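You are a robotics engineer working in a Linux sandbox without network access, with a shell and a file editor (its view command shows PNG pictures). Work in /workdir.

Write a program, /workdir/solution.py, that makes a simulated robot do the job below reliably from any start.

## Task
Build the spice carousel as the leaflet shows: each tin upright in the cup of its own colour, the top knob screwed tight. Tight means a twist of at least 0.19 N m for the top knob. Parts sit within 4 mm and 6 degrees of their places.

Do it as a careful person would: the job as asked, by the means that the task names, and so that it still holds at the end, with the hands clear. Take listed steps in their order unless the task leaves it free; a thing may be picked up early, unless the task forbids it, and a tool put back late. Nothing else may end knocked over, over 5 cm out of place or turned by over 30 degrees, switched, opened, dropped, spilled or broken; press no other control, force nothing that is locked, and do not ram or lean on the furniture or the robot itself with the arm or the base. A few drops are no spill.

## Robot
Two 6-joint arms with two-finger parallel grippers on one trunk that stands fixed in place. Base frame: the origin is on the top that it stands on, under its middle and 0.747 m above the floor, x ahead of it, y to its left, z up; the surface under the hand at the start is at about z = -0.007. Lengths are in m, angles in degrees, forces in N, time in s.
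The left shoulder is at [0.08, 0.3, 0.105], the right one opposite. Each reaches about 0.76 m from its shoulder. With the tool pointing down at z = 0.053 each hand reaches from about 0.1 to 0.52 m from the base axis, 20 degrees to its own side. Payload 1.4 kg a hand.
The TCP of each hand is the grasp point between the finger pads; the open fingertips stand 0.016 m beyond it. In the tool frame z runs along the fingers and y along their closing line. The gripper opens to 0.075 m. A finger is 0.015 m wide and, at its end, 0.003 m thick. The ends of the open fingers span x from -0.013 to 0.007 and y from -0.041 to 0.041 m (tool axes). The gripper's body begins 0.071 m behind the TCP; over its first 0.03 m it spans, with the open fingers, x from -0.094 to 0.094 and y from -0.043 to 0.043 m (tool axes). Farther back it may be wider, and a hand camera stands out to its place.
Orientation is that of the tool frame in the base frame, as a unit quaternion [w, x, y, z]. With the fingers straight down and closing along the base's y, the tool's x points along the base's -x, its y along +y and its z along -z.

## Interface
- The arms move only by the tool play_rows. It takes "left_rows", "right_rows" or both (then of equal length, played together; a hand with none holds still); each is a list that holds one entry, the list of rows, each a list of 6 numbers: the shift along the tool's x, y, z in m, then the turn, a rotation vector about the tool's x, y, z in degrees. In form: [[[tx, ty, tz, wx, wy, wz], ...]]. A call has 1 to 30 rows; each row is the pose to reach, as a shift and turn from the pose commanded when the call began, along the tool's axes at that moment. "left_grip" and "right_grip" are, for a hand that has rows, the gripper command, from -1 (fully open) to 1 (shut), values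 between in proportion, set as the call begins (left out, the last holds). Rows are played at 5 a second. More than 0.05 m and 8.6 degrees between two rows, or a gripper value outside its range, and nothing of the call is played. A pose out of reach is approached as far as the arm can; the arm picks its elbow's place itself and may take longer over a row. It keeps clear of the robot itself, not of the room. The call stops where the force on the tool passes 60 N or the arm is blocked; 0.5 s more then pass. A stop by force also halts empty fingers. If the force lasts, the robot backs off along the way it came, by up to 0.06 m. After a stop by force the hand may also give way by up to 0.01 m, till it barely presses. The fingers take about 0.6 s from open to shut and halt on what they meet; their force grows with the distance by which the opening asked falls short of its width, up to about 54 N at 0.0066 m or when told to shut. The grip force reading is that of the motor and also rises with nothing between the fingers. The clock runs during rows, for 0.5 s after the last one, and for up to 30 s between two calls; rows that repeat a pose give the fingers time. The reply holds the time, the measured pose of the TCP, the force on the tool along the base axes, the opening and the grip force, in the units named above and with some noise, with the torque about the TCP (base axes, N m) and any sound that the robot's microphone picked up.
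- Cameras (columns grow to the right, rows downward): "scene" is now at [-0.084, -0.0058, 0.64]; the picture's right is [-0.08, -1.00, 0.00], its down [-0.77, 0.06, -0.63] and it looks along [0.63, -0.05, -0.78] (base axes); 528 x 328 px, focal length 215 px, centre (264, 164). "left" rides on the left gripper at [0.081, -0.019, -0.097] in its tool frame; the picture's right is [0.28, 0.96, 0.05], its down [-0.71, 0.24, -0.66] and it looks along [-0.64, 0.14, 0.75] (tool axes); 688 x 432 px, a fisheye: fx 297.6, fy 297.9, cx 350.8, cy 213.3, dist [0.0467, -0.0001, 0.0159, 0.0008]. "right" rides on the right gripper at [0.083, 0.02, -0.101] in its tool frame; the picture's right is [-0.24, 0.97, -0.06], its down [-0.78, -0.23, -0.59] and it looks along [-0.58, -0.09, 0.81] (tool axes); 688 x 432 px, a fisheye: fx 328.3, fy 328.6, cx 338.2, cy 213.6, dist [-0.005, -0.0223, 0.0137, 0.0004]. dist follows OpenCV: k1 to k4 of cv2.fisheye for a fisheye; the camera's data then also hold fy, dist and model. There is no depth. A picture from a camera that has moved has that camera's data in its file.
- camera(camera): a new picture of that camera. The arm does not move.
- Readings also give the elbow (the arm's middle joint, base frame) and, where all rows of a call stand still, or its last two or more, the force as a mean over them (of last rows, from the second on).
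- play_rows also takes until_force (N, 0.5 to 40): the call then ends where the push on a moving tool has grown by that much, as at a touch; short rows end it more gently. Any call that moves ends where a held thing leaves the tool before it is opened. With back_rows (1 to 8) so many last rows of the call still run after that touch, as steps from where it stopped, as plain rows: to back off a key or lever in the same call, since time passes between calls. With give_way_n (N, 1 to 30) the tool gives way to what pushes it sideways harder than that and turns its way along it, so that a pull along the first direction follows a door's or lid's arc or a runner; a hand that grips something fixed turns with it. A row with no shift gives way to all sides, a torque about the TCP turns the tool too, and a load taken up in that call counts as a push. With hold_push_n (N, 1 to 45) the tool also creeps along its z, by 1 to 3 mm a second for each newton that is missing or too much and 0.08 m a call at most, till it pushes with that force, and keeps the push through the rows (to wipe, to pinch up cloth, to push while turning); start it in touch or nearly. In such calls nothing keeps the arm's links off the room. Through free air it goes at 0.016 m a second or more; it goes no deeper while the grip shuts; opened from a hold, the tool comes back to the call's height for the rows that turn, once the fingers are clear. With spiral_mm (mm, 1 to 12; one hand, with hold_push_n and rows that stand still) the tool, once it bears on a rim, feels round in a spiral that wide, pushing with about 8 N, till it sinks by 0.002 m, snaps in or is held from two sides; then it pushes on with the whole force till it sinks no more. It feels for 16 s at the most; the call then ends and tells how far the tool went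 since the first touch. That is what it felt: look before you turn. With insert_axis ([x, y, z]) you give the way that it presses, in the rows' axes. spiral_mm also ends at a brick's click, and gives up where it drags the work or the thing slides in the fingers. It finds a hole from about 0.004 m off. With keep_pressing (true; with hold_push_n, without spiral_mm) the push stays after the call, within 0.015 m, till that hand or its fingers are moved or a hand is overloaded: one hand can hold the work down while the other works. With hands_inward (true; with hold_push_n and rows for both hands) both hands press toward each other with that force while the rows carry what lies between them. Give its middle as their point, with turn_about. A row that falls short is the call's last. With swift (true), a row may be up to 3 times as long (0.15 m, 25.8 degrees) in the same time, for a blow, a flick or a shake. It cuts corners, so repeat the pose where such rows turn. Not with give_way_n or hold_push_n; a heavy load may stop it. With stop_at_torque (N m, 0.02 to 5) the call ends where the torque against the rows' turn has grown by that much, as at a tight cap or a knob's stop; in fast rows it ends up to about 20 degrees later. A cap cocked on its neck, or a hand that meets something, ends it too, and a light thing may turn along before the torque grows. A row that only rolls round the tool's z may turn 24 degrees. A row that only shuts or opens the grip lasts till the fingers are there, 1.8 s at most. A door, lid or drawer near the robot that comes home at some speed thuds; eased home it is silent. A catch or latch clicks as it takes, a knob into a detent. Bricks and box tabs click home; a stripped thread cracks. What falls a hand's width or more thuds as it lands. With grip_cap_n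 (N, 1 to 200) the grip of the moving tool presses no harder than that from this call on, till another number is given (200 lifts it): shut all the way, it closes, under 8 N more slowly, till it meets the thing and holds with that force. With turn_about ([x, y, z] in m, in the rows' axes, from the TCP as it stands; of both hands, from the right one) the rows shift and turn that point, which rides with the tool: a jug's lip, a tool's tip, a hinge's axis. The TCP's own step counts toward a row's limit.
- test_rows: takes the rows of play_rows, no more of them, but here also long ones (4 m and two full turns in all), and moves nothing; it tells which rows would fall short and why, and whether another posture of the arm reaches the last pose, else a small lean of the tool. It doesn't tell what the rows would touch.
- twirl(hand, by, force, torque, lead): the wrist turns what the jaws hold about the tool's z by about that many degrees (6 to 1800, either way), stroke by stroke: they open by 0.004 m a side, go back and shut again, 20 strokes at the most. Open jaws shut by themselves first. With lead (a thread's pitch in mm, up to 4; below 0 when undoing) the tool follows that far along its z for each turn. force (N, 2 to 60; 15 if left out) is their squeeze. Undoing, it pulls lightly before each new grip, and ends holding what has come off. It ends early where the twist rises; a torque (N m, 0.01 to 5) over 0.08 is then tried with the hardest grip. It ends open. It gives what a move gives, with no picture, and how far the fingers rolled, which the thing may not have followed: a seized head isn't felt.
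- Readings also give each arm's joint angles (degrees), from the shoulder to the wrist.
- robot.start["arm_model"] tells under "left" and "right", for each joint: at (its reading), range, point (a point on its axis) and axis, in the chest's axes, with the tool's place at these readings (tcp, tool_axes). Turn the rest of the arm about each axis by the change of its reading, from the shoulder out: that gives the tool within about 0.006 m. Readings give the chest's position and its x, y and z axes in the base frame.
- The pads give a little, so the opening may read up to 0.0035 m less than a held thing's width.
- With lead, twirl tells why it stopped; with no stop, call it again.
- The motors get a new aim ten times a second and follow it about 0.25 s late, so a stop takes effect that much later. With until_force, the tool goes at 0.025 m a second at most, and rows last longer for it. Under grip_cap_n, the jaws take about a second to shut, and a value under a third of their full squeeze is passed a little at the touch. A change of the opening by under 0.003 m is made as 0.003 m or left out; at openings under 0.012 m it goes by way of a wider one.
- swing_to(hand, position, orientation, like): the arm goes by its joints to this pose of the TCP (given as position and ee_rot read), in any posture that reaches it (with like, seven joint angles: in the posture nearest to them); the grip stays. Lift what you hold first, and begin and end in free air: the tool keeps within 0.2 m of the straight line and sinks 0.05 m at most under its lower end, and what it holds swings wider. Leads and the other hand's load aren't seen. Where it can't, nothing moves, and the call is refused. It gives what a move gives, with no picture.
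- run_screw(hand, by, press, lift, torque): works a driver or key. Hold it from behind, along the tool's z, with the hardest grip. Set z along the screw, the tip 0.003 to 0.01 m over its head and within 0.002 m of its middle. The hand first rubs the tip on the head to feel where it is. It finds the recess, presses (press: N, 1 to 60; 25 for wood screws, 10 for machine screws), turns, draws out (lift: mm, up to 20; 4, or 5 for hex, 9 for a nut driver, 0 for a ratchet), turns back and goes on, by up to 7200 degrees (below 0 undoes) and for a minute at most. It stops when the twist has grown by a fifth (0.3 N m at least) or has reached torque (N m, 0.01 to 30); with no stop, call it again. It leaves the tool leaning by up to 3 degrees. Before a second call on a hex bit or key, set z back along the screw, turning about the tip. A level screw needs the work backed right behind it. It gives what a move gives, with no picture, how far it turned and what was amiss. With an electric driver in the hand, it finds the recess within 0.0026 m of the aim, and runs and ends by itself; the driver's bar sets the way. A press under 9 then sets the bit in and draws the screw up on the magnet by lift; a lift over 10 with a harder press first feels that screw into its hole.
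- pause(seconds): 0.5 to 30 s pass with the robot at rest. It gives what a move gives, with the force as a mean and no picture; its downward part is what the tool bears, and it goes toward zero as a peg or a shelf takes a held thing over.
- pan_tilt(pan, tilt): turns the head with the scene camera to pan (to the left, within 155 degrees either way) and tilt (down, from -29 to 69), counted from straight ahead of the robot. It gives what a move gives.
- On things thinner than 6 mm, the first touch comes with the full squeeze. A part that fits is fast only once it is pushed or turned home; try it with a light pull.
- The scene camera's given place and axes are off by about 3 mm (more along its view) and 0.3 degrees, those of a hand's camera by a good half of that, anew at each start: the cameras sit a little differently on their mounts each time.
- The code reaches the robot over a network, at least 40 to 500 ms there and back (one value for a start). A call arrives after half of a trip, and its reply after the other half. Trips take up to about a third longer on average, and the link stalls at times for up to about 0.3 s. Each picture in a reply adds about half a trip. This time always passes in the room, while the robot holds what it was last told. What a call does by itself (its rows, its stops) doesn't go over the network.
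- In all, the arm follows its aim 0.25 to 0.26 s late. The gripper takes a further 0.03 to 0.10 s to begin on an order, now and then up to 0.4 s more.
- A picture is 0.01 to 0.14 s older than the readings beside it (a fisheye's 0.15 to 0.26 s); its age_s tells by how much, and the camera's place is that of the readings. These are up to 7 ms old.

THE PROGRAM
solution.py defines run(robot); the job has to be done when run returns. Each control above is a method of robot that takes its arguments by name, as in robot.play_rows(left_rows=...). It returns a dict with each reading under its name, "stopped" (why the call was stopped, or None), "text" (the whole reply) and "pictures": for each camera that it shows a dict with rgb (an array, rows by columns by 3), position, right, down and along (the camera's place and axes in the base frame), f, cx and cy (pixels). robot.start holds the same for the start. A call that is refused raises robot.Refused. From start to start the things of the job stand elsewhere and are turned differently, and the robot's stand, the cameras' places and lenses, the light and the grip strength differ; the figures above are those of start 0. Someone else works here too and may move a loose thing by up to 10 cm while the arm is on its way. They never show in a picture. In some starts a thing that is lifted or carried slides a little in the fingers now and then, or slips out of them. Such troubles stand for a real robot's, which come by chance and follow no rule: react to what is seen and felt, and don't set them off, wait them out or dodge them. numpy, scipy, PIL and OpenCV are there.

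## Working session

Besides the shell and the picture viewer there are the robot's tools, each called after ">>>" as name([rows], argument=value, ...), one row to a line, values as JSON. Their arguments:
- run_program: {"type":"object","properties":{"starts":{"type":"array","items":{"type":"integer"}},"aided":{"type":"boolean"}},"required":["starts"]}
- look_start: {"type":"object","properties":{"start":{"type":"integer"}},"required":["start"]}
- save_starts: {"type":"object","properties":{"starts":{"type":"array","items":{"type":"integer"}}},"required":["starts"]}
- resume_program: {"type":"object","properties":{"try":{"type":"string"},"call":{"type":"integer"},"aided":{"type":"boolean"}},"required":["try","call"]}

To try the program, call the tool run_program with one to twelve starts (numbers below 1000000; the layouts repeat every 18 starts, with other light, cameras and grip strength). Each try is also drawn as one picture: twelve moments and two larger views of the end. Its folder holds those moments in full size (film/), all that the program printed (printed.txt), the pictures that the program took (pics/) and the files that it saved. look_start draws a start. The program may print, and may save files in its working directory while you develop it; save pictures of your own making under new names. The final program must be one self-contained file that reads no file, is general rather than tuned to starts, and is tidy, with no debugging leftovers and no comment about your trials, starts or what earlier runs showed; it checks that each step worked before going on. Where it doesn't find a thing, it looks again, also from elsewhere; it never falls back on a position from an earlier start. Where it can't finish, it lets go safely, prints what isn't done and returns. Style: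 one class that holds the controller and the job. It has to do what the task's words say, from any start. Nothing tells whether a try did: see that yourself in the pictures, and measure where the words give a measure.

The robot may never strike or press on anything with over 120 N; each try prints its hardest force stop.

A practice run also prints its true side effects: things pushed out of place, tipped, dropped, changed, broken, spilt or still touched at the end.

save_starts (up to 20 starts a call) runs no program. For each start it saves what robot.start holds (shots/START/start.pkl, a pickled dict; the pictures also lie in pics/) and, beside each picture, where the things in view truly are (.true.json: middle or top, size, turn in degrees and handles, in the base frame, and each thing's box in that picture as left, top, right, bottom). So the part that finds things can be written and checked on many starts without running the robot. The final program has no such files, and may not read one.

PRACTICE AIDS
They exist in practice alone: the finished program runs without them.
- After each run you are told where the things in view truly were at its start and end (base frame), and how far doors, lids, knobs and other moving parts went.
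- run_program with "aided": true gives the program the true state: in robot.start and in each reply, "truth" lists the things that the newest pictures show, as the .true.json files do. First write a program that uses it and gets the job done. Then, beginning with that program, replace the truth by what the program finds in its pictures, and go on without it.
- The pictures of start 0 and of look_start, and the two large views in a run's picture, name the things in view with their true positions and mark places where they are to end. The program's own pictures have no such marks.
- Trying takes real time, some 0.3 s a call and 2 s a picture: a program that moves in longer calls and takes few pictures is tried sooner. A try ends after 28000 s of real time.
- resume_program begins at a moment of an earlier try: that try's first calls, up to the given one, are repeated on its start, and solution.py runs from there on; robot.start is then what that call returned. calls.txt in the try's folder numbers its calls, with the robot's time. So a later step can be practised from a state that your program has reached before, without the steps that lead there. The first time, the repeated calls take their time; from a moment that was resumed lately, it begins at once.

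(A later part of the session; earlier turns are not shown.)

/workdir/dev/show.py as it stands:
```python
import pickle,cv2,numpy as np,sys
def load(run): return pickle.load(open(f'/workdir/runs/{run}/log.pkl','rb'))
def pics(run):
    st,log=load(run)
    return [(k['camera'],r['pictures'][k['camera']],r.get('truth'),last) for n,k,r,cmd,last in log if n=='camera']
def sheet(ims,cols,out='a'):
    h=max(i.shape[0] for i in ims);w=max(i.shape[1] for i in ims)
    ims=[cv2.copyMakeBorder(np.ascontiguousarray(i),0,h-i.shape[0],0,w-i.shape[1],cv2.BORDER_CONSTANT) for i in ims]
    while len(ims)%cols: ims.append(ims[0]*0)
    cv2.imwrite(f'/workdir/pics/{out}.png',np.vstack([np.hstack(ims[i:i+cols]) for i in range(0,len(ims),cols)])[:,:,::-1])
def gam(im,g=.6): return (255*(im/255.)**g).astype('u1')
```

```bash
cd /workdir && cat src/x_debug.py; cat src/c_motion.py
```

```text
import pickle,sys,time,traceback,os
np.set_printoptions(suppress=True,linewidth=250,precision=3)
def short(n): return {'carousel base':'base','spacer column':'spacer','brass collar':'collar','top knob':'knob'}.get(n,n.replace(' tin',''))
class Rec:
    def __init__(s,r): s.r=r; s.start=r.start; s.Refused=r.Refused; s.log=[('start',{},s.strip(r.start))]; s.T={}; s.t=0
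    def strip(s,r): return {**r,'pictures':{k:{a:b for a,b in v.items() if a!='rgb'} for k,v in r.get('pictures',{}).items()}}
    def __getattr__(s,n):
        def f(**k):
            r=getattr(s.r,n)(**k); s.log.append((n,k,s.strip(r))); s.t=r.get('time',s.t)
            if r.get('truth') is not None: s.T={short(t['name']):t for t in r['truth']}
            if r.get('heard'): print('!! HEARD',r['heard'])
            if r.get('stopped'): print('!! STOP',r['stopped'])
            return r
        return f
def mm(v,d=1): return '('+' '.join('%.*f'%(d,x*1000) for x in np.ravel(v))+')'
def fa(a): return mm(a[:3],0)+mm(a[3:]/DEG/1000,0)
def say(s,*a): print('%4d %4.0f'%(len(s.robot.log)-1,s.robot.t),*a,flush=True)
def terr(s,p):
    t=s.robot.T.get(p.name)
    if t is None or p.pose is None: return ''
    e=s.place_of(p,SHAPES[p.kind].height/2)-[0,0,s.state[1]]-t['centre']
    return 'E'+mm(e)+'t%s'%t['tilt']
def trel(s,p):
    T=s.robot.T; h=s.seat_of(p).holder
    if p.name not in T or h.name not in T: return ''
    c=np.array(T[h.name]['centre'])
    if p.kind=='tin': c=c+turn(2,(T[h.name]['yaw']+(30 if h.name[0]=='l' else 45))*DEG)[:3,:3]@cup_places(h.name)[p.name]*MM*s.size
    return 'TRUE'+mm((T[p.name]['centre']-c)[:2])+'t%s'%T[p.name]['tilt']
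def hook(name,pre=None,post=None):
    if not hasattr(CarouselBuilder,name): return
    f=getattr(CarouselBuilder,name)
    def g(s,*a,**k):
        try: pre and pre(s,*a,**k)
        except Exception as e: print('hook',name,repr(e))
        r=f(s,*a,**k)
        try: post and post(s,r,*a,**k)
        except Exception as e: print('hook',name,repr(e))
        return r
    setattr(CarouselBuilder,name,g)
def save(s):
    s.setbacks=max(s.setbacks,G.pop('sb',0))
    if SAVE: pickle.dump({k:v for k,v in s.__dict__.items() if k not in('robot','reply')},open('st%04d.pkl'%(len(s.robot.log)-1),'wb'))
    say(s,'STEP',s.due().name,'size %.3f'%s.size,'cpu %.0f'%time.process_time())
    if s.due().name==UNTIL or UNTIL=='survey' and len(s.robot.log)>10: raise KeyboardInterrupt
def inhand(s,p): return fa(aim_of(inv(p.pose@turn(2,aim_of(inv(p.pose))[3]))))
def m_(s,r,v,parts,together=False):
    if together: say(s,'  together',v.camera.name,parts[0].name,r,'%.2f'%v.match.get(parts[0].name,-1))
    elif any(m<=s.MATCH for m in v.match.values()) and VERB: say(s,'  low',v.camera.name,{k:round(float(m),2) for k,m in v.match.items() if m<=s.MATCH},'of',len(v.match))
def pic(s,v,c): G['v']=v
G={}
hook('step',save); hook('measure',None,m_); hook('picture',None,pic)
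hook('pick',lambda s,a,p,aim:say(s,' pick',a.name,p.name,fa(aim)),lambda s,r,a,p,aim:say(s,'  held w',mm(a.opening-s.width_of(p)),'lag',mm(s.lag(a))))
hook('insert',lambda s,a,p,aim:say(s,' insert',a.name,p.name,fa(aim)))
hook('set_down',lambda s,a,p,*x:say(s,' set_down',a.name,p.name))
hook('inspect',lambda s,a,p,*d:say(s,' inspect',a.name,mm(p,0)),lambda s,r,a,p,*d:say(s,'  base',terr(s,s.base),'size %.3f'%s.size))
hook('find',None,lambda s,r,v:say(s,'  find',v.camera.name,'unknown',[n for n,p in s.parts.items() if p.pose is None]) if G.get('u')!=len(s.known()) and not G.update(u=len(s.known())) else 0)
hook('confirm',lambda s,p:say(s,' confirm',p.name,terr(s,p)),lambda s,r,p:say(s,'  sure',p.sure))
hook('name_tins',lambda s,v:G.update(ix={n:p.index for n,p in s.parts.items()}),lambda s,r,v:[say(s,'  RENAMED',n,terr(s,p)) for n,p in s.parts.items() if p.index!=G['ix'][n]])
hook('review',lambda s,p:say(s,' review',p.name))
hook('spot',None,lambda s,r,a,p,*d:(r and (p.done or p is s.base)) or say(s,'  spot',p.name[:6],'%.2f'%G['v'].match.get(p.name,-1),'#%d'%sum(l[0]=='camera' for l in s.robot.log),terr(s,p),inhand(s,p) if p.holder is a.camera else 'off'+mm(s.place_of(p)-s.seat_of(p).point)+'%.1f'%(norm(s.frame_of(p)[:2,2])/DEG) if p.holder else ''))
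hook('creep',lambda s,*a:G.update(n=len(s.robot.log)),lambda s,r,a,*x:[say(s,'  creep',len(s.robot.log)-G['n'],'lag',mm(s.lag(a)),trel(s,p)) for p in s.load_of(a)])
def h_(s,r,p):
    if p.holder.name in('left','right') and G.get('h')!=len(s.robot.log):
        G['h']=len(s.robot.log); T=s.robot.T
        say(s,'   h',mm(r),'depth',mm(s.seat_of(p).depth-r),'lag',mm(s.lag(p.holder)),'F',s.reply[p.holder.name+'_ft_force'],*[mm(T[k]['centre'],0)+'t%d'%T[k]['tilt'] for k in(p.name,'base') if k in T],*['%s:t%d'%(k,T[k]['tilt']) for k in TINS if k in T and T[k]['tilt']>2 and k!=p.name])
hook('height_over_seat',None,h_)
hook('wiggle',lambda s,a,p,*x:say(s,'   wiggle',mm(x),a.push))
hook('on_thread',None,lambda s,r,a,p:say(s,'  on_thread',r,mm(s.place_of(p)-s.seat_of(p).point-[0,0,s.seat_of(p).depth]),'%.1f'%(norm(s.frame_of(p)[:2,2])/DEG),trel(s,p)))
hook('find_tipped',None,lambda s,r,v,p:say(s,'  tipped',v.camera.name,r,terr(s,p),'%.0f'%(np.arccos(s.frame_of(p)[2,2])/DEG)))
hook('audit',None,lambda s,r:say(s,' audit',[n for n in ORDER if not s.parts[n].done]))
hook('detour',lambda s,a,*x:say(s,'  detour',a.name,fa(a.aim)))
hook('lean_back',None,lambda s,r,a,p:say(s,'  lean',fa(a.aim),mm(r)))
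hook('lay_down',lambda s,a,p,g:say(s,' lay_down',a.name,p.name,np.array(g)/DEG))
hook('forget',lambda s,p:say(s,' forget',p.name,mm(s.place_of(p),0)))
hook('twist',None,lambda s,r,a,x:print(r,end=' '))
hook('glance',None,lambda s,r:r or say(s,'  glance: moved; unknown',[n for n,p in s.parts.items() if p.pose is None]))
def run(robot):
  R=Rec(robot); o=sys.stdout; sys.stdout=open('out.txt','w'); t=time.time()
  try:
    if RESUME:
        s=CarouselBuilder.__new__(CarouselBuilder); s.__dict__.update(pickle.load(open(RESUME,'rb'))); s.robot=R; s.reply=R.start; G['sb']=s.setbacks
        for a in s.arms: a.__dict__.setdefault('barred',[]); a.__dict__.setdefault('push',0); s.__dict__.setdefault('twists',[0]); s.__dict__.setdefault('unreached',0); s.__dict__.setdefault('threaded',False)
        CarouselBuilder.rise=lambda s:None; [p.__dict__.setdefault('missed',[]) for p in s.parts.values()]
    else: s=CarouselBuilder(R)
    s.build()
  except KeyboardInterrupt: pass
  except BaseException: traceback.print_exc(file=sys.stdout)
  finally:
    print('END real %.0f sim %.0f cpu %.0f'%(time.time()-t,R.t,time.process_time())); pickle.dump(R.log,open('log.pkl','wb')); sys.stdout.close(); sys.stdout=o
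def stop_on_trouble(*a,**k):
    __builtins__['print'](*a,**k) if isinstance(__builtins__,dict) else __builtins__.print(*a,**k)
    if a and a[0]=='Trying again:':
        G['tr']=G.get('tr',0)+(1 if 'not all parts' not in str(a[1]) and 'on the post' not in str(a[1]) else 6)
        if G['tr']>=TROUBLES: raise KeyboardInterrupt
print=stop_on_trouble
hook('start_thread',lambda s,a,p:say(s,'  pull'),lambda s,r,a,p:say(s,'  caught',r))
hook('push_clear',lambda s,a,x,y:say(s,' PUSH',a.name,fa(x),fa(y)))

    # ------------------------------------------------------------ moving

    def read(self, reply):
        self.reply = reply
        for arm in self.arms:
            pose = shift(reply[arm.name + "_position"])
            pose[:3, :3] = Rotation.from_quat(np.roll(reply[arm.name + "_ee_rot"], -1)).as_matrix()
            arm.angles = joint_angles(inv(arm.shoulder) @ pose)
            arm.opening = reply[arm.name + "_gripper_width"]

    def root(self, arm):
        return shift([0, 0, self.state[self.LIFT]]) @ arm.shoulder @ nudge(self.state[arm.root])

    @staticmethod
    def error_terms(angles):
        """What each joint's error grows with: a constant, its angle, and the weight on it."""
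        load = np.zeros_like(angles)
        bend = np.cumsum(angles[..., 1:4], -1)
        load[..., 3] = 1.3 * np.cos(bend[..., 2])
        load[..., 2] = load[..., 3] + 5 * np.cos(bend[..., 1] - 0.24)
        load[..., 1] = load[..., 2] + 8.5 * np.sin(bend[..., 0])
        return np.stack([np.ones_like(angles), angles, load], -2)

    def joint_errors(self, arm, angles):
        return (self.error_terms(angles) * self.state[arm.errors].reshape(3, 6)).sum(-2)

    def links(self, arm, angles):
        """True poses of joints and tool at these readings."""
        root = self.root(arm)
        poses = [root @ pose for pose in chain(angles + self.joint_errors(arm, angles))]
        return poses[:6] + [poses[6] @ nudge(self.state[arm.play])]

    def tool(self, arm):
        return self.links(arm, arm.angles)[6]

    def readings_for(self, arm, aim):
        true = joint_angles(inv(self.root(arm)) @ tool_pose(aim) @ inv(nudge(self.state[arm.play])))
        return true - self.joint_errors(arm, true - self.joint_errors(arm, true))

    @staticmethod
    def leeway(arm, angles):
        """How far the joints are from their limits."""
        return np.nan_to_num(np.minimum(angles - arm.limits[0], arm.limits[1] - angles).min(-1), nan=-1)

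    def take_over(self, arm):
        """Commands the pose that the arm is in, so that later rows count from a known pose.

        Where the robot finds that pose too cramped, the hand first edges up and away from its shoulder.
        """
        for _ in range(6):
            arm.sent, arm.trim, arm.push = arm.angles, np.zeros(6), 0
            arm.aim = aim_of(self.tool(arm))
            try:
                return self.read(self.robot.swing_to(hand=arm.name, position=list(self.reply[arm.name + "_position"]),
                                                     orientation=list(self.reply[arm.name + "_ee_rot"])))
            except self.robot.Refused:
                away = inv(self.tool(arm)) @ turn(2, arm.angles[0]) @ [3 * MM, 0, 3 * MM, 0]
                self.read(self.robot.play_rows(**{arm.name + "_rows": [[away.tolist() + [0, 0]]]}))
        raise RuntimeError("the %s hand is stuck" % arm.name)

    def play(self, arm, path, **options):
        """Plays joint readings as rows. Tells whether they ran to their end."""
        rows = step_of(inv(chain(arm.sent)[6]) @ chain(path)[6])
        rows[:, 3:] /= DEG
        self.read(self.robot.play_rows(**{arm.name + "_rows": [rows.tolist()]}, **options))
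        arm.sent, why = path[-1], self.reply["stopped"]
        short = re.search(r"approached as far.*?row (\d+)", self.reply["text"])
        if short:
            arm.barred.append(path[min(int(short[1]), len(path)) - 1])
            why = why or "a pose was out of reach"
        if why:
            self.take_over(arm)
            if "torque" not in why:
                raise RuntimeError(why)
        return not why

    def commands_for(self, arm, aims, push):
        """The commands that bring the soft joints to these aims while the pads bear down with a force."""
        path = self.readings_for(arm, aims)
        heights = (chain(path[:, None] + 1e-4 * np.eye(7, 6))[6] @ PAD)[..., 2, 3]
        levers = (heights[:, :6] - heights[:, 6:]) / 1e-4
        return np.clip(path + arm.trim - push * levers / STIFFNESS, *arm.limits)

    def follow(self, arm, aims, pace=1.0, **options):
        """Moves along closely spaced aims, starting and stopping softly."""
        if self.leeway(arm, self.readings_for(arm, aims)).min() < -DEG:
            raise RuntimeError("a pose is out of reach")
        path = np.vstack([arm.sent, self.commands_for(arm, aims, arm.push)])
        poses = chain(path)[6]
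        steps = step_of(inv(poses[:-1]) @ poses[1:])
        rows = np.maximum(norm(steps[:, :3], axis=1) / 0.03, norm(steps[:, 3:], axis=1) / (6.2 * DEG)) / pace
        rows = np.r_[0, np.cumsum(rows + 1e-6)]
        calls = int(np.ceil(rows[-1] / 27))
        time = np.linspace(0, 1, int(np.ceil(rows[-1] / calls + 0.7)) + 1)[1:]
        eased = np.r_[np.interp(time, (0, 0.1, 0.2, 0.8, 0.9, 1), (0, 0.03, 0.12, 0.88, 0.97, 1)), 1]
        arm.aim = aims[-1]
        for call in range(calls):
            at = (call + eased) * rows[-1] / calls
            if not self.play(arm, np.stack([np.interp(at, rows, joint) for joint in path.T], 1), **options):
                return False
        return True

    def slide(self, arm, aim, pace=0.5, **options):
        """Moves in a straight line."""
        way = aim - arm.aim
        way[3] = wrap(way[3])
        return self.follow(arm, arm.aim + np.linspace(0, 1, 25)[1:, None] * way, pace, **options)

    def lag(self, arm):
        """Where the pads are, from where they should be."""
        return (self.tool(arm) @ PAD)[:3, 3] - arm.aim[:3]

    def creep(self, arm, aim, heights, within):
        """Comes down over an aim by steps, and trims the command for what the soft joints fall short."""
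        for step in range(len(heights) + 6):
            if step >= len(heights) and norm(self.lag(arm) * [1, 1, 0.6]) < within:
                return
            arm.trim = np.clip(arm.trim + 0.7 * (self.readings_for(arm, arm.aim) - arm.angles), -3 * DEG, 3 * DEG)
            self.slide(arm, raised(aim, heights[min(step, len(heights) - 1)]), 0.3)

    def set_jaws(self, arm, opening, force=200):
        grip = float(np.clip(1 - 2 * opening / FULL_OPENING, -1, 1))
        self.play(arm, arm.sent[None], grip_cap_n=force, **{arm.name + "_grip": grip})

    @staticmethod
    def polar_aim(arm, bearing, reach, height, yaw, pitch):
        """An aim as seen from the shoulder; angles in degrees, counted toward the arm's own side."""
        bearing, yaw = arm.side * bearing * DEG, arm.side * yaw * DEG
        x, y = arm.shoulder[:2, 3] + reach * np.array([np.cos(bearing), np.sin(bearing)])
        return np.array([x, y, height, bearing + yaw, pitch * DEG, 0])

    @staticmethod
    def to_polar(arm, aim):
        x, y = np.moveaxis(aim[..., :2] - arm.shoulder[:2, 3], -1, 0)
        polar = aim.copy()
        polar[..., 0], polar[..., 1] = np.arctan2(y, x), np.hypot(x, y)
        polar[..., 3] = wrap(aim[..., 3] - polar[..., 0])
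        return polar

    @staticmethod
    def from_polar(arm, polar):
        aim = polar.copy()
        aim[..., 0] = arm.shoulder[0, 3] + polar[..., 1] * np.cos(polar[..., 0])
        aim[..., 1] = arm.shoulder[1, 3] + polar[..., 1] * np.sin(polar[..., 0])
        aim[..., 3] += polar[..., 0]
        return aim
```

```bash
cd /workdir && grep -B30 -m1 "insert left knob" runs/058_start308/out.txt | cut -c1-200; cd dev && cat v.py && OMP_NUM_THREADS=1 python v.py 058_308 157 175 200 221 250,130,450,300,2.3
```

```text
 657 1238  forget collar (465 -71 0)
Trying again: the collar is not where it was
 657 1238 STEP collar size 1.005 cpu 42
 669 1260 STEP collar size 1.005 cpu 43
 669 1260  confirm collar 
 669 1260  inspect right (379 -36 0)
 674 1274   base  size 1.005
 674 1274  inspect right (379 -36 0)
 678 1281   base  size 1.005
 678 1281   sure True
 678 1281 STEP collar size 1.005 cpu 43
 678 1281  pick left collar (380 -36 12)(-40 34 0)
 686 1308   spot collar 0.90 #148  
 692 1317   held w (-0.7) lag (-1.8 2.1 -11.4)
 692 1317 STEP collar size 1.005 cpu 44
 692 1317  insert left collar (330 163 192)(-30 34 -0)
 696 1322   spot collar 0.84 #151  (-0 -0 13)(0 34 0)
 696 1322   together left base True 0.38
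 700 1327   creep 4 lag (-0.4 0.2 0.3) 
 700 1327    h (30.9) depth (-4.3) lag (-0.4 0.2 0.3) F [0.0, -0.3, -0.4]
 701 1328    h (17.3) depth (9.3) lag (0.0 0.5 0.2) F [0.6, 0.2, 1.0]
 702 1330    h (7.1) depth (19.6) lag (0.0 0.1 0.5) F [0.7, -1.0, 0.4]
 703 1331    h (0.5) depth (26.1) lag (0.6 -0.2 2.9) F [0.9, 0.5, 1.0]
 706 1334   together left base True 0.38
 706 1334   spot collar 0.69 #152  off(-0.2 -0.0 0.4)0.8
 707 1336 STEP knob size 1.005 cpu 45
 707 1336  pick left knob (357 -169 22)(-60 38 0)
 712 1343   spot knob 0.81 #154  
 723 1357   held w (-0.5) lag (-1.4 1.1 -5.5)
 723 1357 STEP knob size 1.005 cpu 45
 723 1357  insert left knob (330 164 213)(-30 38 -0)
# v.py run n1 n2 ... : sheet of the n-th camera pictures (optional crop x0,y0,x1,y1,scale)
import sys,glob,cv2
from show import *
a=sys.argv[2:]; crop=[float(x) for x in a.pop().split(',')] if ',' in a[-1] else None
ims=[]
for run in sys.argv[1].split('+'):
  F=sorted([f for f in glob.glob('/workdir/runs/%s/pics/*.png'%run.replace('_','_start')) if '/000_' not in f],key=lambda f:int(f.split('/')[-1].split('_')[0]))
  for n in a:
    im=gam(cv2.imread(F[int(n)-(int(n)>0)])[:,:,::-1],.7)
    if crop: im=cv2.resize(im[int(crop[1]):int(crop[3]),int(crop[0]):int(crop[2])],None,fx=crop[4],fy=crop[4],interpolation=cv2.INTER_CUBIC if crop[4]>1 else cv2.INTER_AREA)
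    ims.append(im)
sheet(ims,max(1,min(len(ims),1400//ims[0].shape[1])))
```

View /workdir/pics/a.png

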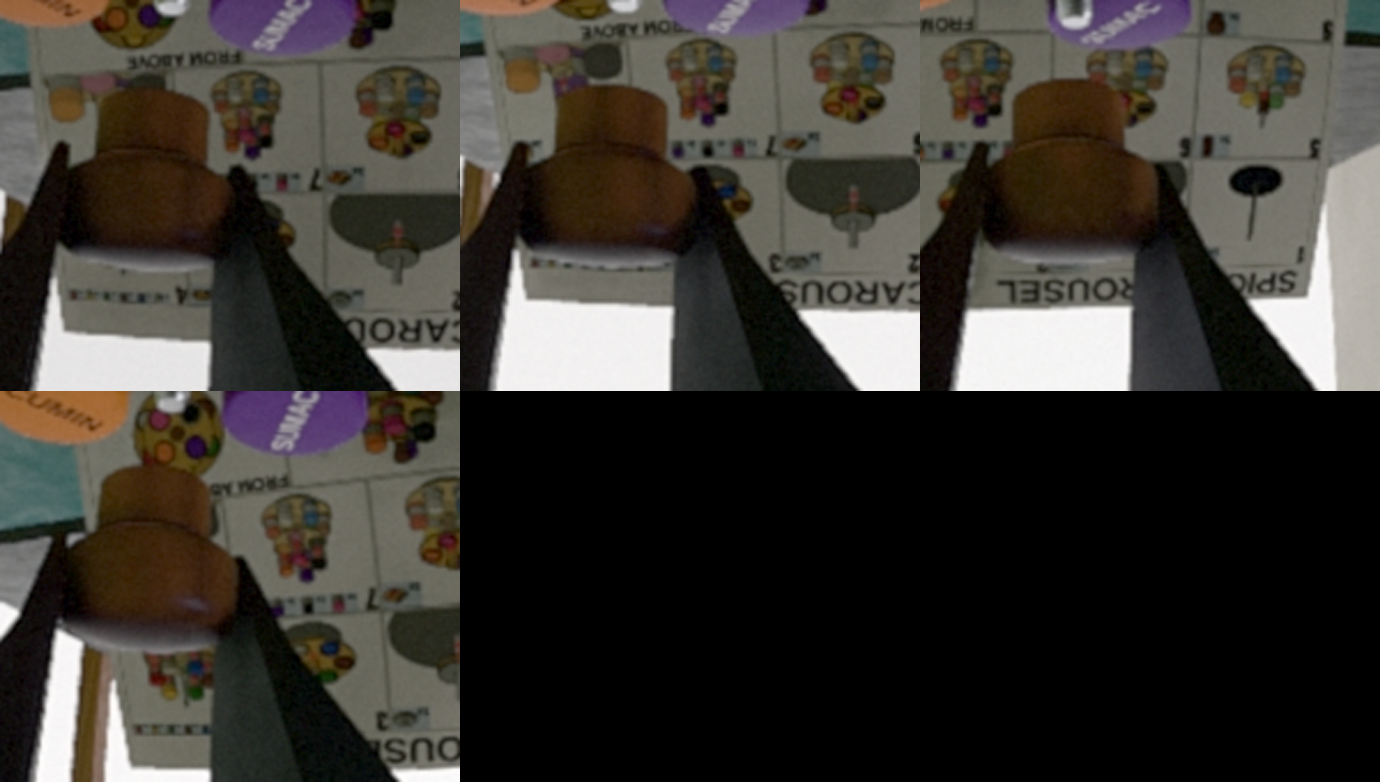

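```bash
cd /workdir && cat src/h_job.py; cat dev/off.py
```

```text
    # ------------------------------------------------------------ the job

    def all_found(self):
        return len(self.known()) == len(self.parts)

    def inspect(self, arm, point, distance, side):
        """Looks at a point with a hand's camera from this side (degrees). Gives the picture, or None."""
        aim = self.viewpoint(arm, point, distance, side)
        if aim is None:
            return None
        self.travel(arm, aim)
        view = self.look(arm)
        if arm.aligned:
            self.find(view)
        return view

    def look_round(self, point, distance):
        """Gives pictures of a point from one side after another, with the nearer hand first."""
        for arm in sorted(self.arms, key=lambda arm: norm(point - arm.shoulder[:3, 3])):
            for side in (-60, 60):
                view = self.inspect(arm, point, distance, side)
                if view:
                    yield view

    def confirm(self, part):
        """Looks from other directions at a part that was found, and drops it if they don't show it there."""
        views = []
        for view in self.look_round(self.place_of(part), 0.26):
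            views.append(view)
            if part.sure or part.pose is None:
                return
        views = [view for view in views if part.name in view.match]
        if views and self.ambiguous(part):
            part.sure = self.settle_stance(part, views)
        else:
            part.sure = all(self.seen(view, part) for view in views)
        if not part.sure:
            part.refuted.append(self.place_of(part))
            part.pose = None

    def survey(self):
        """Finds all parts with the head's camera, matches the hands' cameras to it, and searches with those."""
        self.searches += 1
        for arm in self.arms:
            self.park(arm)
        for pan in (3, 38, -35):
            self.read(self.robot.pan_tilt(pan=pan, tilt=58))
            self.glance()
        self.read(self.robot.pan_tilt(pan=6, tilt=56))
        if len(self.known()) < 4:
            raise RuntimeError("the parts can't be found")
        for arm in self.arms[::-1]:
            if not arm.aligned:
                foot = arm.shoulder[:3, 3] * [1, 1, 0]
                way = np.mean([self.place_of(part) for part in self.known()], 0) - foot
                for bearing, side in ((0, 0), (-20, 25), (25, -25)):
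                    self.inspect(arm, foot + turn(2, bearing * DEG)[:3, :3] @ way * 0.36 / norm(way), 0.33, side)
        behind_carousel = [1.25 * self.place_of(self.base)] if self.load_of(self.base) else []
        for part in self.parts.values():
            for point in part.missed[:-3:-1] + behind_carousel:
                views = self.look_round(point, 0.3)
                while part.pose is None and next(views, None):
                    pass
        points = grid((0.05, 0.22, 0.45), np.arange(-0.54, 0.7, 0.2), [0])
        hidden = grid(*self.MAP, [0])[self.votes.ravel() == 0]
        for point in sorted(points, key=lambda point: -(norm(hidden - point, axis=1) < 0.1).sum()):
            if not self.all_found():
                self.inspect(self.left if point[1] > 0 else self.right, point, 0.3, 200 * (self.whim() - self.whim()))
        for arm in self.arms:
            self.park(arm)
        if self.glance():
            self.name_tins(self.picture(self.head))

    def due(self):
        return next((self.parts[name] for name in ORDER if not self.parts[name].done), None)

    def arms_for(self, part):
        if part.name != "knob":
            return self.arms
        return [max(self.arms, key=lambda arm: np.ptp(self.strokes(arm, 38 * DEG)) + 0.01 * arm.side)]

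    def in_the_way(self):
        """A part that stands so near the post that the large turntable would touch it or shut it in."""
        carousel = self.carousel()
        for part in self.known():
            if part.holder is None and part.name in ORDER[2:] and self.due().name == "large turntable":
                gap = norm(self.place_of(part)[:2] - carousel[:2]) - carousel[2] - SHAPES[part.kind].radius * self.size
                if gap < 0.009 or gap < 0.04 and not self.plan_pick(
                        part, self.arms, GRIPS["tin"][3], solids=np.vstack([self.obstacles(part), carousel])):
                    return part
        return None

    def neighbours(self, part):
        """The loose parts that stand close to a part, the nearest first."""
        gaps = {other.name: norm(self.place_of(other)[:2] - self.grip_point(part)[:2]) - SHAPES[other.kind].radius
                for other in self.known() if other.holder is None and other is not part and other is not self.base}
        return [self.parts[name] for name in sorted(gaps, key=gaps.get) if gaps[name] < 0.065]

    def fetch(self, part):
        """Picks a part up, if it can with a grip that also suits its seat; else what hems it in."""
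        part.by_ends = False
        plan = self.due() is part and self.upright(part) and self.plan_pick(
            part, self.arms_for(part), GRIPS[part.kind][3], onward=True)
        if plan and part.name in STACK and norm(plan[0].post_seen_at - self.place_of(self.base)) > 0.008:
            for side in (-50, 50):
                self.inspect(plan[0], self.place_of(self.base, 0.11), 0.25, side)
            plan[0].post_seen_at = self.place_of(self.base)
            return
        if self.on_post(part):
            plan = plan or self.plan_pick(part, self.arms, (50, 54, 56))
        elif not self.upright(part):
            plan = self.plan_pick(part, self.arms, (48, -42, 52, -48, 42, -36))
        plan = plan or self.plan_pick(part, self.arms, self.PITCHES)
        if not plan and self.lying(part):
            part.by_ends = True
            plan = self.plan_pick(part, self.arms, self.PITCHES)
        if plan:
            return self.pick(plan[0], part, plan[1])
        for other in self.neighbours(part):
            other.by_ends = self.lying(other)
            plan = self.plan_pick(other, self.arms, self.PITCHES)
            if plan:
                return self.pick(plan[0], other, plan[1])
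        self.unreached += 1
        if part.holder is None and self.unreached % (7 if self.upright(part) else 2) == 0:
            plan = self.plan_push(part)
            if plan:
                self.push_clear(*plan)
            self.forget(part)
        raise RuntimeError("no hand can reach the %s" % part.name)

    def review(self, part):
        """Looks from all sides at a part that was let go on the carousel, and takes it anew unless it sits right."""
        self.doubt(part, spread(part.kind == "tin", 2, 2, 2))
        sightings = misses = 0
        for arm in sorted(self.arms, key=lambda arm: arm.parked):
            for distance, side in ((0.22, -40), (0.22, 40), (0.28, -50), (0.28, 50)):
                view = sightings < 2 and self.inspect(arm, self.place_of(part), distance, side)
                if not view:
                    continue
                if part.kind == "tin" and not self.seen(view, part) and self.find_tipped(view, part):
                    return
                misses += part in view.missing
                sightings += self.spot_seated(view, part)
        # Once the knob is tight, each part has been seen in its seat, and one that is only hidden is still there.
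        there = sightings > 0 or self.tight and misses < 2
        part.done = there and self.sits_right(part) and (self.tight or part.name != "knob")
        if not there or self.height_over_seat(part) < -6 * MM:
            self.forget(part)
        elif not part.done:
            self.fetch(part)

    def deliver(self, arm, part):
        """Brings the held part to its seat, or sets it down if it is not due or the grip does not serve."""
        self.check_hold(arm)
        if self.on_post(part):
            return self.bring_home(arm, part)
        if part.by_ends:
            return self.set_down(arm, part)
        grip = aim_of(inv(part.pose))
        part.tries += 1
        serves = part.tries < 4 and abs(grip[4] / DEG - np.array(GRIPS[part.kind][3])).min() < 12
        if serves and self.due() is part and arm in self.arms_for(part) and not self.in_the_way():
            aim, ease = self.seat_aim(arm, part, grip)
            if ease > 0.6 * self.enough:
                return self.insert(arm, part, aim)
        self.set_down(arm, part)

    def step(self):
        """Does the next thing that is needed."""
        due = self.due()
        held = [(arm, part) for arm in self.arms for part in self.load_of(arm)]
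        seats_known = all(self.parts[name].pose is not None for name in ("base", *CUPS))
        aligned = self.left.aligned and self.right.aligned
        doubtful = [part for part in self.known() if not part.sure and part.holder is None]
        if held and seats_known:
            self.deliver(*held[0])
        elif due.holder and not held:
            self.review(due)
        elif aligned and doubtful:
            self.confirm(max(doubtful, key=lambda part: self.place_of(part)[1]))
        elif aligned and self.all_found():
            self.fetch(self.in_the_way() or due)
        else:
            self.survey()
            if not self.all_found():
                if due.pose is None and due.tries:
                    self.attach(due, self.seat_of(due).holder, shift(self.seat_of(due).point), np.zeros(6))
                raise RuntimeError("not all parts can be found")

    def withdraw(self):
        """Sets down what is held and takes the hands out of the way."""
        for arm in self.arms:
            self.check_hold(arm)
            for part in self.load_of(arm):
                if self.on_post(part):
                    self.leave_in_seat(part)
                    self.let_go(arm, part)
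                else:
                    self.set_down(arm, part)
            self.park(arm)

    def attempt(self, action):
        try:
            action()
        except (RuntimeError, ValueError, self.robot.Refused) as trouble:
            self.setbacks += 1
            print("Trying again:", trouble)

    def rise(self):
        for arm in self.arms:
            self.take_over(arm)
            self.slide(arm, self.polar_aim(arm, 0, 0.4, 0.3, 0, 48), 1)

    def assemble(self):
        """Puts in all parts that are due, as far as it can, and takes the hands away."""
        for part in (self.parts[name] for name in ORDER):
            self.setbacks = self.searches = 0
            for _ in range(60):
                if self.due() is part and self.searches < 8:
                    self.attempt(self.step)
        for _ in range(6):
            self.attempt(self.withdraw)

    def audit(self):
        """Takes a last look at the upper tins, among which the hands have worked. One that is missed is due again."""
        view = self.picture(self.head)
        self.measure(view, self.known())
        for tin in self.load_of(self.parts["small turntable"]):
            self.spot_seat(view, tin)
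            tin.done = view.match.get(tin.name, 0) > 1.25 * self.MATCH

    def build(self):
        self.rise()
        self.assemble()
        if not self.due():
            self.attempt(self.audit)
            self.assemble()
        left = [name for name in ORDER if not self.parts[name].done]
        if left:
            print("Not done:", ", ".join(left))
        else:
            print("The carousel is built. The knob was tightened with %.2f N m." % max(self.twists))


def run(robot):
    CarouselBuilder(robot).build()
import sys,pickle,cv2,glob,time,numpy as np
sys.path.insert(0,'/workdir/dev')
from show import sheet,gam
np.set_printoptions(suppress=True,linewidth=200,precision=3)
SRC=''.join(open(f).read() for f in sorted(glob.glob('/workdir/src/[a-w]_*.py')))
import os;open('/tmp/sol%d'%os.getpid(),'w').write(SRC);os.rename('/tmp/sol%d'%os.getpid(),'/tmp/sol.py');sys.path.insert(0,'/tmp');sys.dont_write_bytecode=True
import sol as S
from sol import *
class Replay:
    Refused=KeyError
    def __init__(s,run):
        s.d='/workdir/runs/'+run; s.log=pickle.load(open(s.d+'/log.pkl','rb')); s.i=0
        s.cams=[i for i,l in enumerate(s.log) if l[0]=='camera']; s.files=sorted(glob.glob(s.d+'/pics/*.png'),key=lambda f:int(f.split('/')[-1].split('_')[0]))[-len(s.cams):]; s.start=s.get(0) if os.path.exists(s.d+'/pics/000_left.png') else None
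    def get(s,i):
        r=dict(s.log[i][2]); r['pictures']={k:{**v,'rgb':cv2.imread(s.files[s.cams.index(i)] if i else f'{s.d}/pics/000_{k}.png')[:,:,::-1]} for k,v in r['pictures'].items()}; return r
    def camera(s,camera): return s.get(s.i)
    def view(s,b,i):
        s.i=i; j=i
        while 'left_position' not in s.log[j][2]: j-=1
        b.read(s.log[j][2]); c=s.log[i][1]['camera']
        return b.picture({'scene':b.head,'left':b.left,'right':b.right}[c])
    def truth(s,upto=10**9):
        T={}
        for l in s.log[::-1]+s.log[:upto+1]:
            for t in l[2].get('truth') or []: T[short(t['name'])]=t
        T.pop('leaflet',0); return T
def short(n): return {'carousel base':'base','spacer column':'spacer','brass collar':'collar','top knob':'knob'}.get(n,n.replace(' tin',''))
def draw(b,v,k=2,balls=False,g=.7):
    im=cv2.resize(gam(v.rgb,g),None,fx=k,fy=k,interpolation=cv2.INTER_CUBIC)
    for p in b.known():
        P=b.edges_of(v,p)[0]; m=v.match.get(p.name)
        for u in pixels(v,P): cv2.circle(im,tuple((((u+.5)*k-.5)*16).astype(int).tolist()),16,(255,255,0) if m is None else (0,255,255) if m>b.MATCH else (255,0,0),-1,cv2.LINE_AA,4)
    if balls:
        for B in v.balls:
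            d=norm(B[:3]-v.pose[:3,3])
            if d>B[3]*1.5: cv2.circle(im,tuple((pixels(v,B[:3])*k).clip(-9999,9999).astype(int).tolist()),int(k*B[3]/d*v.picture['f']),(255,0,255))
    return im
def load(run,n=None):
    d='/workdir/runs/'+run.replace('_','_start'); f=d+'/st%04d.pkl'%n if n is not None else sorted(glob.glob(d+'/st*.pkl'))[-1]
    b=CarouselBuilder.__new__(CarouselBuilder); b.__dict__.update(pickle.load(open(f,'rb'))); [p.__dict__.setdefault('missed',[]) for p in b.parts.values()]; [c.__dict__.setdefault('white',np.full(3,1e3)) for c in (b.head,*b.arms)]; return b
```

```bash
cd /workdir && cat src/d_track.py; cat src/b_init.py
```

```text
    # ------------------------------------------------------------ what is known of the parts

    @property
    def size(self):
        return self.state[self.SIZE]

    def known(self):
        return [part for part in self.parts.values() if part.pose is not None]

    def frame_of(self, holder):
        """The pose of the table (None), of an arm's tool or of a part."""
        if holder is None:
            return np.eye(4)
        if holder.name not in self.parts:
            return self.tool(holder)
        if holder.pose is None:
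            raise RuntimeError("the %s has been lost" % holder.name)
        return self.frame_of(holder.holder) @ holder.pose

    def scaled(self, part):
        """Takes a part's nominal shape to where it is."""
        return self.frame_of(part) @ np.diag([self.size] * 3 + [1])

    def place_of(self, part, height=0.0):
        return (self.scaled(part) @ [0, 0, height, 1])[:3]

    def attach(self, part, holder, pose, deviations):
        """Notes that a part has this pose and from now on moves with the holder."""
        part.holder, part.pose = holder, inv(self.frame_of(holder)) @ pose
        self.cov[part.index] = self.cov[:, part.index] = 0
        self.doubt(part, deviations)

    def upright(self, part):
        return self.frame_of(part)[2, 2] > 0.7

    @staticmethod
    def lying(part):
        return part.holder is None and abs(part.pose[2, 2]) < 0.7

    def forget(self, part):
        """Notes that a part is not where it was thought to be."""
        part.missed.append(self.place_of(part) * [1, 1, 0])
        part.pose = part.holder = None

    def doubt(self, part, deviations, about=np.eye(4)):
        """Notes that a part may have shifted and turned by these deviations, in a frame of its own."""
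        if self.lying(part):
            deviations = deviations[[2, 0, 1, 5, 3, 4]] + np.array([0, 0, 0, 7, 2, 0]) * DEG
            about = shift([0, 0, SHAPES[part.kind].height / 2])
        self.cov[part.index, part.index] += adjoint(about) * deviations ** 2 @ adjoint(about).T

    def influence(self, thing):
        """How the state moves a part, an arm's tool or the head, as steps in the table's axes."""
        if thing is not None and thing.name in self.parts:
            result = self.influence(thing.holder)
            result[:, thing.index] = adjoint(self.frame_of(thing))
            return result
        result = np.zeros((6, len(self.state)))
        result[2, self.LIFT] = thing is not None
        if thing is self.head:
            result[:, thing.play] = adjoint(thing.mount)
        elif thing is not None:
            links = self.links(thing, thing.angles)
            joints = np.stack([adjoint(pose)[:, 3 + axis] for pose, (_, axis) in zip(links, LINKS)], 1)
            result[:, thing.errors] = (joints[:, None] * self.error_terms(thing.angles)).reshape(6, -1)
            result[:, thing.root], result[:, thing.play] = adjoint(self.root(thing)), adjoint(links[6])
        return result

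    def eye(self, camera):
        if camera is self.head:
            stand = shift([0, 0, self.state[self.LIFT]]) @ camera.mount @ nudge(self.state[camera.play])
        else:
            stand = self.tool(camera) @ camera.mount
        return stand @ nudge(self.state[camera.lens])

    def relative_influence(self, view, part):
        """How the state moves a part (or the table) against a camera, and changes its size."""
        result = self.influence(part) - self.influence(view.camera)
        result[:, view.camera.lens] = -adjoint(view.pose)
        return np.vstack([result, np.eye(1, len(self.state), self.SIZE)])

    def arm_balls(self, arm, links, opening, load=()):
        """Balls that fill the upper arm, the forearm, the wrist, and the hand with its load."""
        hand = np.vstack([hand_balls(opening, arm.mount[:3, 3])] + [
            np.insert(moved(part.pose, SHAPES[part.kind].shell * self.size), 3, 0, axis=1) for part in load])
        return [np.concatenate([moved(pose, balls[:, :3]), 0 * pose[..., None, 3, 3:] + balls[:, 3:]], -1)
                for pose, balls in ((links[1], UPPER_ARM), (links[2], FOREARM), (links[3], WRIST), (links[6], hand))]

    def robot_balls(self, camera):
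        """Balls that cover what the robot hides from a camera."""
        return np.vstack([MAST] + [balls + [0, 0, 0, 0.008 * (camera is self.head)] for arm in self.arms
                                   for balls in self.arm_balls(arm, self.links(arm, arm.angles), arm.opening)])

    # ------------------------------------------------------------ measuring in pictures

    def picture(self, camera):
        picture = self.robot.camera(camera=camera.name)["pictures"][camera.name]
        if camera is self.head:
            camera.mount, kept = camera_pose(picture), 0
        else:
            camera.angles = joint_angles(inv(camera.shoulder) @ camera_pose(picture) @ inv(camera.mount))
            kept = 0.85 * np.exp(-norm(camera.angles - camera.looked) / (50 * DEG))
            camera.looked = camera.angles
        self.state[camera.play] *= kept
        self.cov[camera.play] *= kept
        self.cov[:, camera.play] *= kept
        self.cov[camera.play, camera.play] += (1 - kept ** 2) * np.diag(self.PLAY ** 2)
        rgb = picture["rgb"].astype(np.float32)
        rows, columns = np.indices(rgb.shape[:2])
        rim = picture["f"] if "dist" in picture else np.inf
        frame = np.hypot(columns - picture["cx"], rows - picture["cy"]) < rim
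        view = SimpleNamespace(camera=camera, picture=picture, grain=grain_of(rgb), pose=self.eye(camera),
                               frame=ndimage.binary_erosion(frame, iterations=4).astype(np.float32), match={},
                               missing=[], balls=self.robot_balls(camera))
        table = grid(np.arange(0.1, 0.52, 0.015), np.arange(-0.34, 0.54, 0.015), [0])
        table = pixels(view, table[self.in_sight(view, table, None)])
        colours = rgb[frame][::17]
        ground = np.median(sample(rgb, table) if len(table) > 30 else colours / 2, axis=0)
        camera.white += greys(colours[(colours.mean(1) > 1.3 * ground.mean()) & (colours.max(1) < 250)])
        balance = np.float32(camera.white.mean() / camera.white)
        view.rgb, view.ground = rgb * balance, ground * balance
        return view

    def in_sight(self, view, points, part):
        """Which of a part's points neither the picture's border, the robot nor another part hides."""
        seen = sample(view.frame, pixels(view, points)) > 0.5
        if not seen.any():
            return seen
        eye = view.pose[:3, 3]
        ray, balls = points - eye, view.balls[:, :3] - eye
        length = norm(ray, axis=1)[:, None]
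        along = ray / length @ balls.T
        seen &= ~((along > 0) & (along < length) & ((balls ** 2).sum(1) - along ** 2 < view.balls[:, 3] ** 2)).any(1)
        for other in self.known():
            if other is not part:
                local = moved(inv(self.scaled(other)), np.vstack([eye, points]))
                seen &= ~behind(local[0], local[1:], SHAPES[other.kind].core, 0.3 * MM)
        return seen

    def edges_of(self, view, part, change=np.eye(4)):
        """The edge points of a part that show after a change of its pose, their tangents, and their share."""
        pose = self.scaled(part)
        points, tangents = outline(SHAPES[part.kind], (inv(change @ pose) @ view.pose)[:3, 3])
        points = moved(pose, points)
        seen = self.in_sight(view, points, part) & (sample(view.frame, pixels(view, moved(change, points))) > 0.5)
        return points[seen], tangents[seen] @ pose[:3, :3].T, seen.mean()

    @staticmethod
    def slopes(view, points, origin):
        """How the pixels of these points move with a step (6) and with the size about the origin (1)."""
        slope = np.stack([pixels(view, points + 1e-5 * axis) - pixels(view, points) for axis in np.eye(3)], -1) / 1e-5
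        return np.concatenate([slope, np.cross(points[:, None], slope), slope @ (points - origin)[..., None]], -1)

    def align(self, view, points, tangents, cov):
        """Searches the likely steps for the one that lays these edges best on the picture's."""
        every = len(points) // 160 + 1
        points, tangents = points[::every], tangents[::every]
        about = shift(points.mean(0))
        values, vectors = np.linalg.eigh(cov[:6, :6])
        root = vectors * np.sqrt(np.maximum(values, 0))
        _, normals = pixels_and_normals(view, points, tangents)
        effect = (normals[..., None] * self.slopes(view, points, points)[..., :6]).sum(1) @ root
        _, reach, ways = np.linalg.svd(effect / np.sqrt(len(points)), full_matrices=False)
        if reach[0] < 0.6:
            return np.eye(4)
        root = adjoint(inv(about)) @ root @ ways.T
        best, blur = np.zeros((1, 6)), np.clip(reach[0] / 3, 1, 3.5)
        count = int(np.clip(60 * np.prod(np.maximum(reach / blur, 1)), 150, 2500))
        for width, blur in ((1e3, blur), (1.5 * blur, blur), (blur, (blur + 1) / 2), (1.2, 1), (0.6, 0.7)):
            noise = self.random.normal(0, np.minimum(width / (reach + 1e-9), 1.5 if width > 100 else 0.4), (count, 6))
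            tries = np.vstack([best, best[np.arange(count) % len(best)] + noise])
            poses = about @ nudge(tries @ root.T) @ inv(about)
            score = agreement(cv2.GaussianBlur(view.grain, (0, 0), blur), *pixels_and_normals(
                view, moved(poses, points), tangents @ poses[:, :3, :3].transpose(0, 2, 1)))
            order = np.argsort(0.004 * (tries ** 2).sum(1) - score.mean(1) * np.sqrt(blur))
            best, count = tries[order[:6]], 150
        return poses[order[0]]

    def fit(self, view, part, common):
        """Fits a part's outline. Gives the match and linear equations for the state, or None if hidden."""
        points, tangents, share = self.edges_of(view, part)
        if share < 0.15 or len(points) < self.FEWEST:
            return None
        influence = self.relative_influence(view, part)
        cov = influence @ self.cov @ influence.T
        if common is None:
            pose = self.align(view, points, tangents, cov)
        else:
            pose = self.align(view, moved(common, points), tangents, np.diag(spread(2, 1, 0, 0) ** 2)) @ common
        points, tangents, share = self.edges_of(view, part, pose)
        if len(points) < 20:
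            return None
        origin = self.place_of(part)
        about = adjoint(shift(origin))
        step = np.r_[about @ step_of(shift(-origin) @ pose @ shift(origin)), 0]
        for reach, tolerance in ((3, 1.2), (2, 0.8), (2, 0.5), (1.5, 0.5)):
            pose = shift(origin) @ nudge(inv(about) @ step[:6])
            now = moved(pose, (points - origin) * (1 + step[6] / self.size))
            at, normals = pixels_and_normals(view, now, tangents @ pose[:3, :3].T)
            offset, trust = nearest_edges(view, at, normals, reach)
            slope = (normals[..., None] * self.slopes(view, now, pose[:3, 3])).sum(1)
            crowd = min(np.median(norm(np.diff(at, axis=0), axis=1)) / 5, 1)
            weight = np.sqrt(trust * crowd) / (1 + (offset / tolerance / 2) ** 2) / self.EDGE_NOISE
            rows, wanted = slope * weight[:, None], (offset + slope @ step) * weight
            step = np.linalg.solve(4 * cov @ rows.T @ rows + np.eye(7), 4 * cov @ rows.T @ wanted)
        basis, rows = np.linalg.qr(rows)
        blur = 0.15 * norm(view.pose[:3, 3] - origin) / view.picture["f"] + 0.05 * MM
        bias = np.r_[[blur] * 3, [blur / SHAPES[part.kind].radius] * 4]
        bias = np.c_[rows[:, :6] @ about, rows[:, 6]] * bias
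        return SimpleNamespace(part=part, match=agreement(view.grain, at, normals).mean(), rows=rows @ influence,
                               wanted=basis.T @ wanted, share=share, noise=np.eye(7) + bias @ bias.T)

    def update(self, fits):
        """The Kalman update. Leaves out the fits that contradict the rest, and gives their parts."""
        odd = []
        while fits:
            rows = np.vstack([fit.rows for fit in fits])
            weight = inv(rows @ self.cov @ rows.T + block_diag(*[fit.noise for fit in fits]))
            pull = weight @ np.concatenate([fit.wanted for fit in fits])
            blocks = [slice(7 * k, 7 * k + 7) for k in range(len(fits))]
            surprise = [pull[block] @ np.linalg.solve(weight[block, block], pull[block]) for block in blocks]
            if max(surprise) < self.SURPRISE:
                gain = self.cov @ rows.T
                self.state += gain @ pull
                self.cov -= gain @ weight @ gain.T
                self.cov = (self.cov + self.cov.T) / 2
                break
            odd.append(fits.pop(int(np.argmax(surprise))).part)
        for part in self.parts.values():
            if part.pose is not None:
                part.pose = part.pose @ nudge(self.state[part.index])
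            self.state[part.index] = 0
        return odd

    def measure(self, view, parts, together=False):
        """Updates the state from these parts in a picture, and notes in the view how well they matched.

        With together, they are first searched for as one rigid group. Tells whether most were seen.
        """
        common = None
        if together:
            points, tangents, _ = zip(*[self.edges_of(view, part) for part in parts])
            if sum(map(len, points)) < self.FEWEST:
                return False
            influence = self.relative_influence(view, parts[0])
            common = self.align(view, np.vstack(points), np.vstack(tangents), influence @ self.cov @ influence.T)
        fits = [fit for fit in (self.fit(view, part, common) for part in parts) if fit]
        good = [fit for fit in fits if fit.match > self.MATCH]
        most = len(good) > 0.6 * len(fits)
        if most or not together:
            view.match.update({fit.part.name: fit.match for fit in fits})
            view.match.update({part.name: 0 for part in self.update(good)})
            view.missing = [fit.part for fit in fits if fit.share > 0.5 and not self.seen(view, fit.part)]
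            view.pose, view.balls = self.eye(view.camera), self.robot_balls(view.camera)
        return most

    def seen(self, view, part):
        return view.match.get(part.name, 0) > self.MATCH


class CarouselBuilder:
    SIZE, LIFT = 0, 1  # in the state: the parts' common size; the height of the base frame over the table
    PLAY = spread(0.5, 0.5, 0.15, 0.2)  # what the model of an arm's errors leaves over
    SLIP = np.array([MM, 0.3 * MM, MM, 0.6 * DEG, 2.5 * DEG, 0.6 * DEG])  # how a part shifts between the pads
    EDGE_NOISE = 0.35  # pixels
    FEWEST = 24  # edge points that a fit needs
    SURPRISE = 45  # chi-square beyond which a fit is not believed
    MATCH = 0.42  # edge agreement from which a part counts as seen
    FOUND = 0.36  # edge agreement, less colour misfit, from which a lost part counts as found
    FLEX = 0.5 * MM  # how far each newton of push bends a hand up beyond its readings
    SLACK = 0.014  # how much wider than a part the jaws open
    SHUT = 0.004  # the opening of jaws that push
    HOVER = 0.07  # height over its grip from which a hand comes down on a part
    TIGHT = 0.19  # N m
    PITCHES = GRIPS["tin"][3] + (-10, -20, -30, -38, -43, 54)  # with which a part can be taken at all
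    YAWS = np.arange(-180, 180, 10) * DEG
    MAP = np.arange(-0.14, 0.9, 0.01), np.arange(-0.85, 1.0, 0.01)  # cells that cover the reach of the arms

    def __init__(self, robot):
        self.robot = robot
        self.random = np.random.default_rng(0)
        self.setbacks = self.searches = self.unreached = 0
        self.threaded, self.twists = False, [0]
        self.state, self.cov = np.zeros(0), np.zeros((0, 0))
        self.add_states([0.045, 0.005])
        self.state[:] = 1, 0.005
        self.head = SimpleNamespace(name="scene", white=np.full(3, 1e3), lens=self.add_states(spread(3, 5, 0.3, 0.3)),
                                    play=self.add_states(self.PLAY))
        self.arms = self.left, self.right = self.new_arm("left", 1), self.new_arm("right", -1)
        self.parts = {name: SimpleNamespace(name=name, kind="tin" if name in TINS else name, pose=None, holder=None,
                                            done=False, sure=False, by_ends=False, tries=0, missed=[], refuted=[],
                                            index=self.add_states(np.zeros(6)))
                      for name in COLOURS}
        self.base = self.parts["base"]
        self.votes = np.zeros([len(axis) for axis in self.MAP])
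        self.table, self.front = self.votes == 0, np.full(len(self.MAP[1]), 9.0)
        self.read(robot.start)
        for arm in self.arms:
            arm.mount = inv(arm.shoulder @ chain(arm.angles)[6]) @ camera_pose(robot.start["pictures"][arm.name])
            arm.looked = arm.angles

    def add_states(self, deviations):
        index = slice(len(self.state), len(self.state) + len(deviations))
        self.state = np.pad(self.state, (0, len(deviations)))
        self.cov = np.pad(self.cov, (0, len(deviations)))
        self.cov[index, index] = np.diag(np.square(deviations))
        return index

    def new_arm(self, name, side):
        errors = [[1, 1, 1.2, 1.5, 1.5, 2.5], [0.3, 0.4, 0.5, 0.7, 0.8, 0.5], [0, 0.05, 0.08, 0.3, 0, 0]]
        return SimpleNamespace(
            name=name, side=side, aligned=False, parked=False, post_seen_at=np.zeros(3), barred=[],
            shoulder=shift(SHOULDER * [1, side, 1]), white=np.full(3, 1e3),
            limits=np.array([[-145, -88, -66, -88, -88, -118], [145, 118, 85, 88, 88, 118]]) * DEG,
            root=self.add_states(spread(3, 3, 0.9, 0)), errors=self.add_states(np.ravel(errors) * DEG),
            lens=self.add_states(spread(1.5, 2, 0.2, 0.2)), play=self.add_states(self.PLAY))
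```

```bash
cd /workdir && grep -nE "Trying|caught|pick .*knob|insert .*knob|set_down|forget|spot knob" runs/058_start194/out.txt | cut -c1-160
```

```text
30:  74  152  forget ball race (95 172 0)
31:Trying again: the ball race is not in the hand
48:Trying again: a pose was out of reach
52:Trying again: a pose was out of reach
56:Trying again: a pose was out of reach
106:Trying again: stopped in row 6 (left hand): the held thing left the tool; the commanded pose is now the measured one
108: 204  438  forget garlic (217 50 58)
109:Trying again: the garlic is not in the hand
121: 232  487  set_down left garlic
130: 258  523  set_down left collar
196:Trying again: stopped in row 5 (left hand): the held thing left the tool; the commanded pose is now the measured one
198: 387  700  forget turmeric (221 -73 48)
199:Trying again: the turmeric is not in the hand
382: 749 1300  pick left knob (120 -13 22)(-90 38 0)
383: 754 1307   spot knob 0.80 #172  
386: 760 1316  insert left knob (276 156 218)(-30 38 0)
387: 764 1322   spot knob 0.68 #175  (-1 -0 21)(-0 40 1)
398: 773 1346   spot knob 0.76 #176  (-1 -0 21)(-0 42 2)
409: 781 1369   spot knob 0.69 #177  (-1 -0 21)(-0 42 2)
417: 789 1385   caught False
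418: 791 1386   spot knob 0.68 #178  (-1 -0 21)(-0 41 2)
429: 800 1411   spot knob 0.76 #179  (-1 -0 22)(-0 42 1)
440: 810 1436   spot knob 0.77 #180  (-2 -0 22)(0 42 1)
450: 820 1458   caught False
451: 822 1460   spot knob 0.71 #181  (-1 -0 21)(0 40 2)
462: 833 1486   spot knob 0.66 #182  (-1 -0 22)(0 42 2)
473: 842 1510   spot knob 0.80 #183  (-1 -0 22)(0 42 2)
483: 853 1533   caught False
484: 855 1534   spot knob 0.69 #184  (-0 -0 21)(0 40 2)
495: 867 1561   spot knob 0.71 #185  (-1 -0 22)(0 42 2)
506: 875 1584   spot knob 0.80 #186  (-1 -0 22)(0 43 1)
517: 883 1608   spot knob 0.83 #187  (-2 -0 22)(-0 43 2)
528: 891 1631   spot knob 0.83 #188  (-2 -0 22)(-0 43 2)
539: 900 1656   spot knob 0.79 #189  (-2 -0 22)(0 43 2)
549: 909 1679   spot knob 0.81 #190  (-2 -0 22)(0 44 2)
560: 918 1703   spot knob 0.73 #191  (-2 -0 22)(-0 44 2)
571:Trying again: the knob does not go in
573: 927 1729  insert left knob (274 157 219)(-30 44 2)
574: 931 1731   spot knob 0.78 #193  (-1 -0 22)(-0 43 1)
582: 939 1743   caught True
589:1087 2019   spot knob 0.78 #213  off(0.3 0.6 0.9)0.6
592:1091 2024   spot knob 0.45 #215  off(0.3 0.6 1.0)0.3
```

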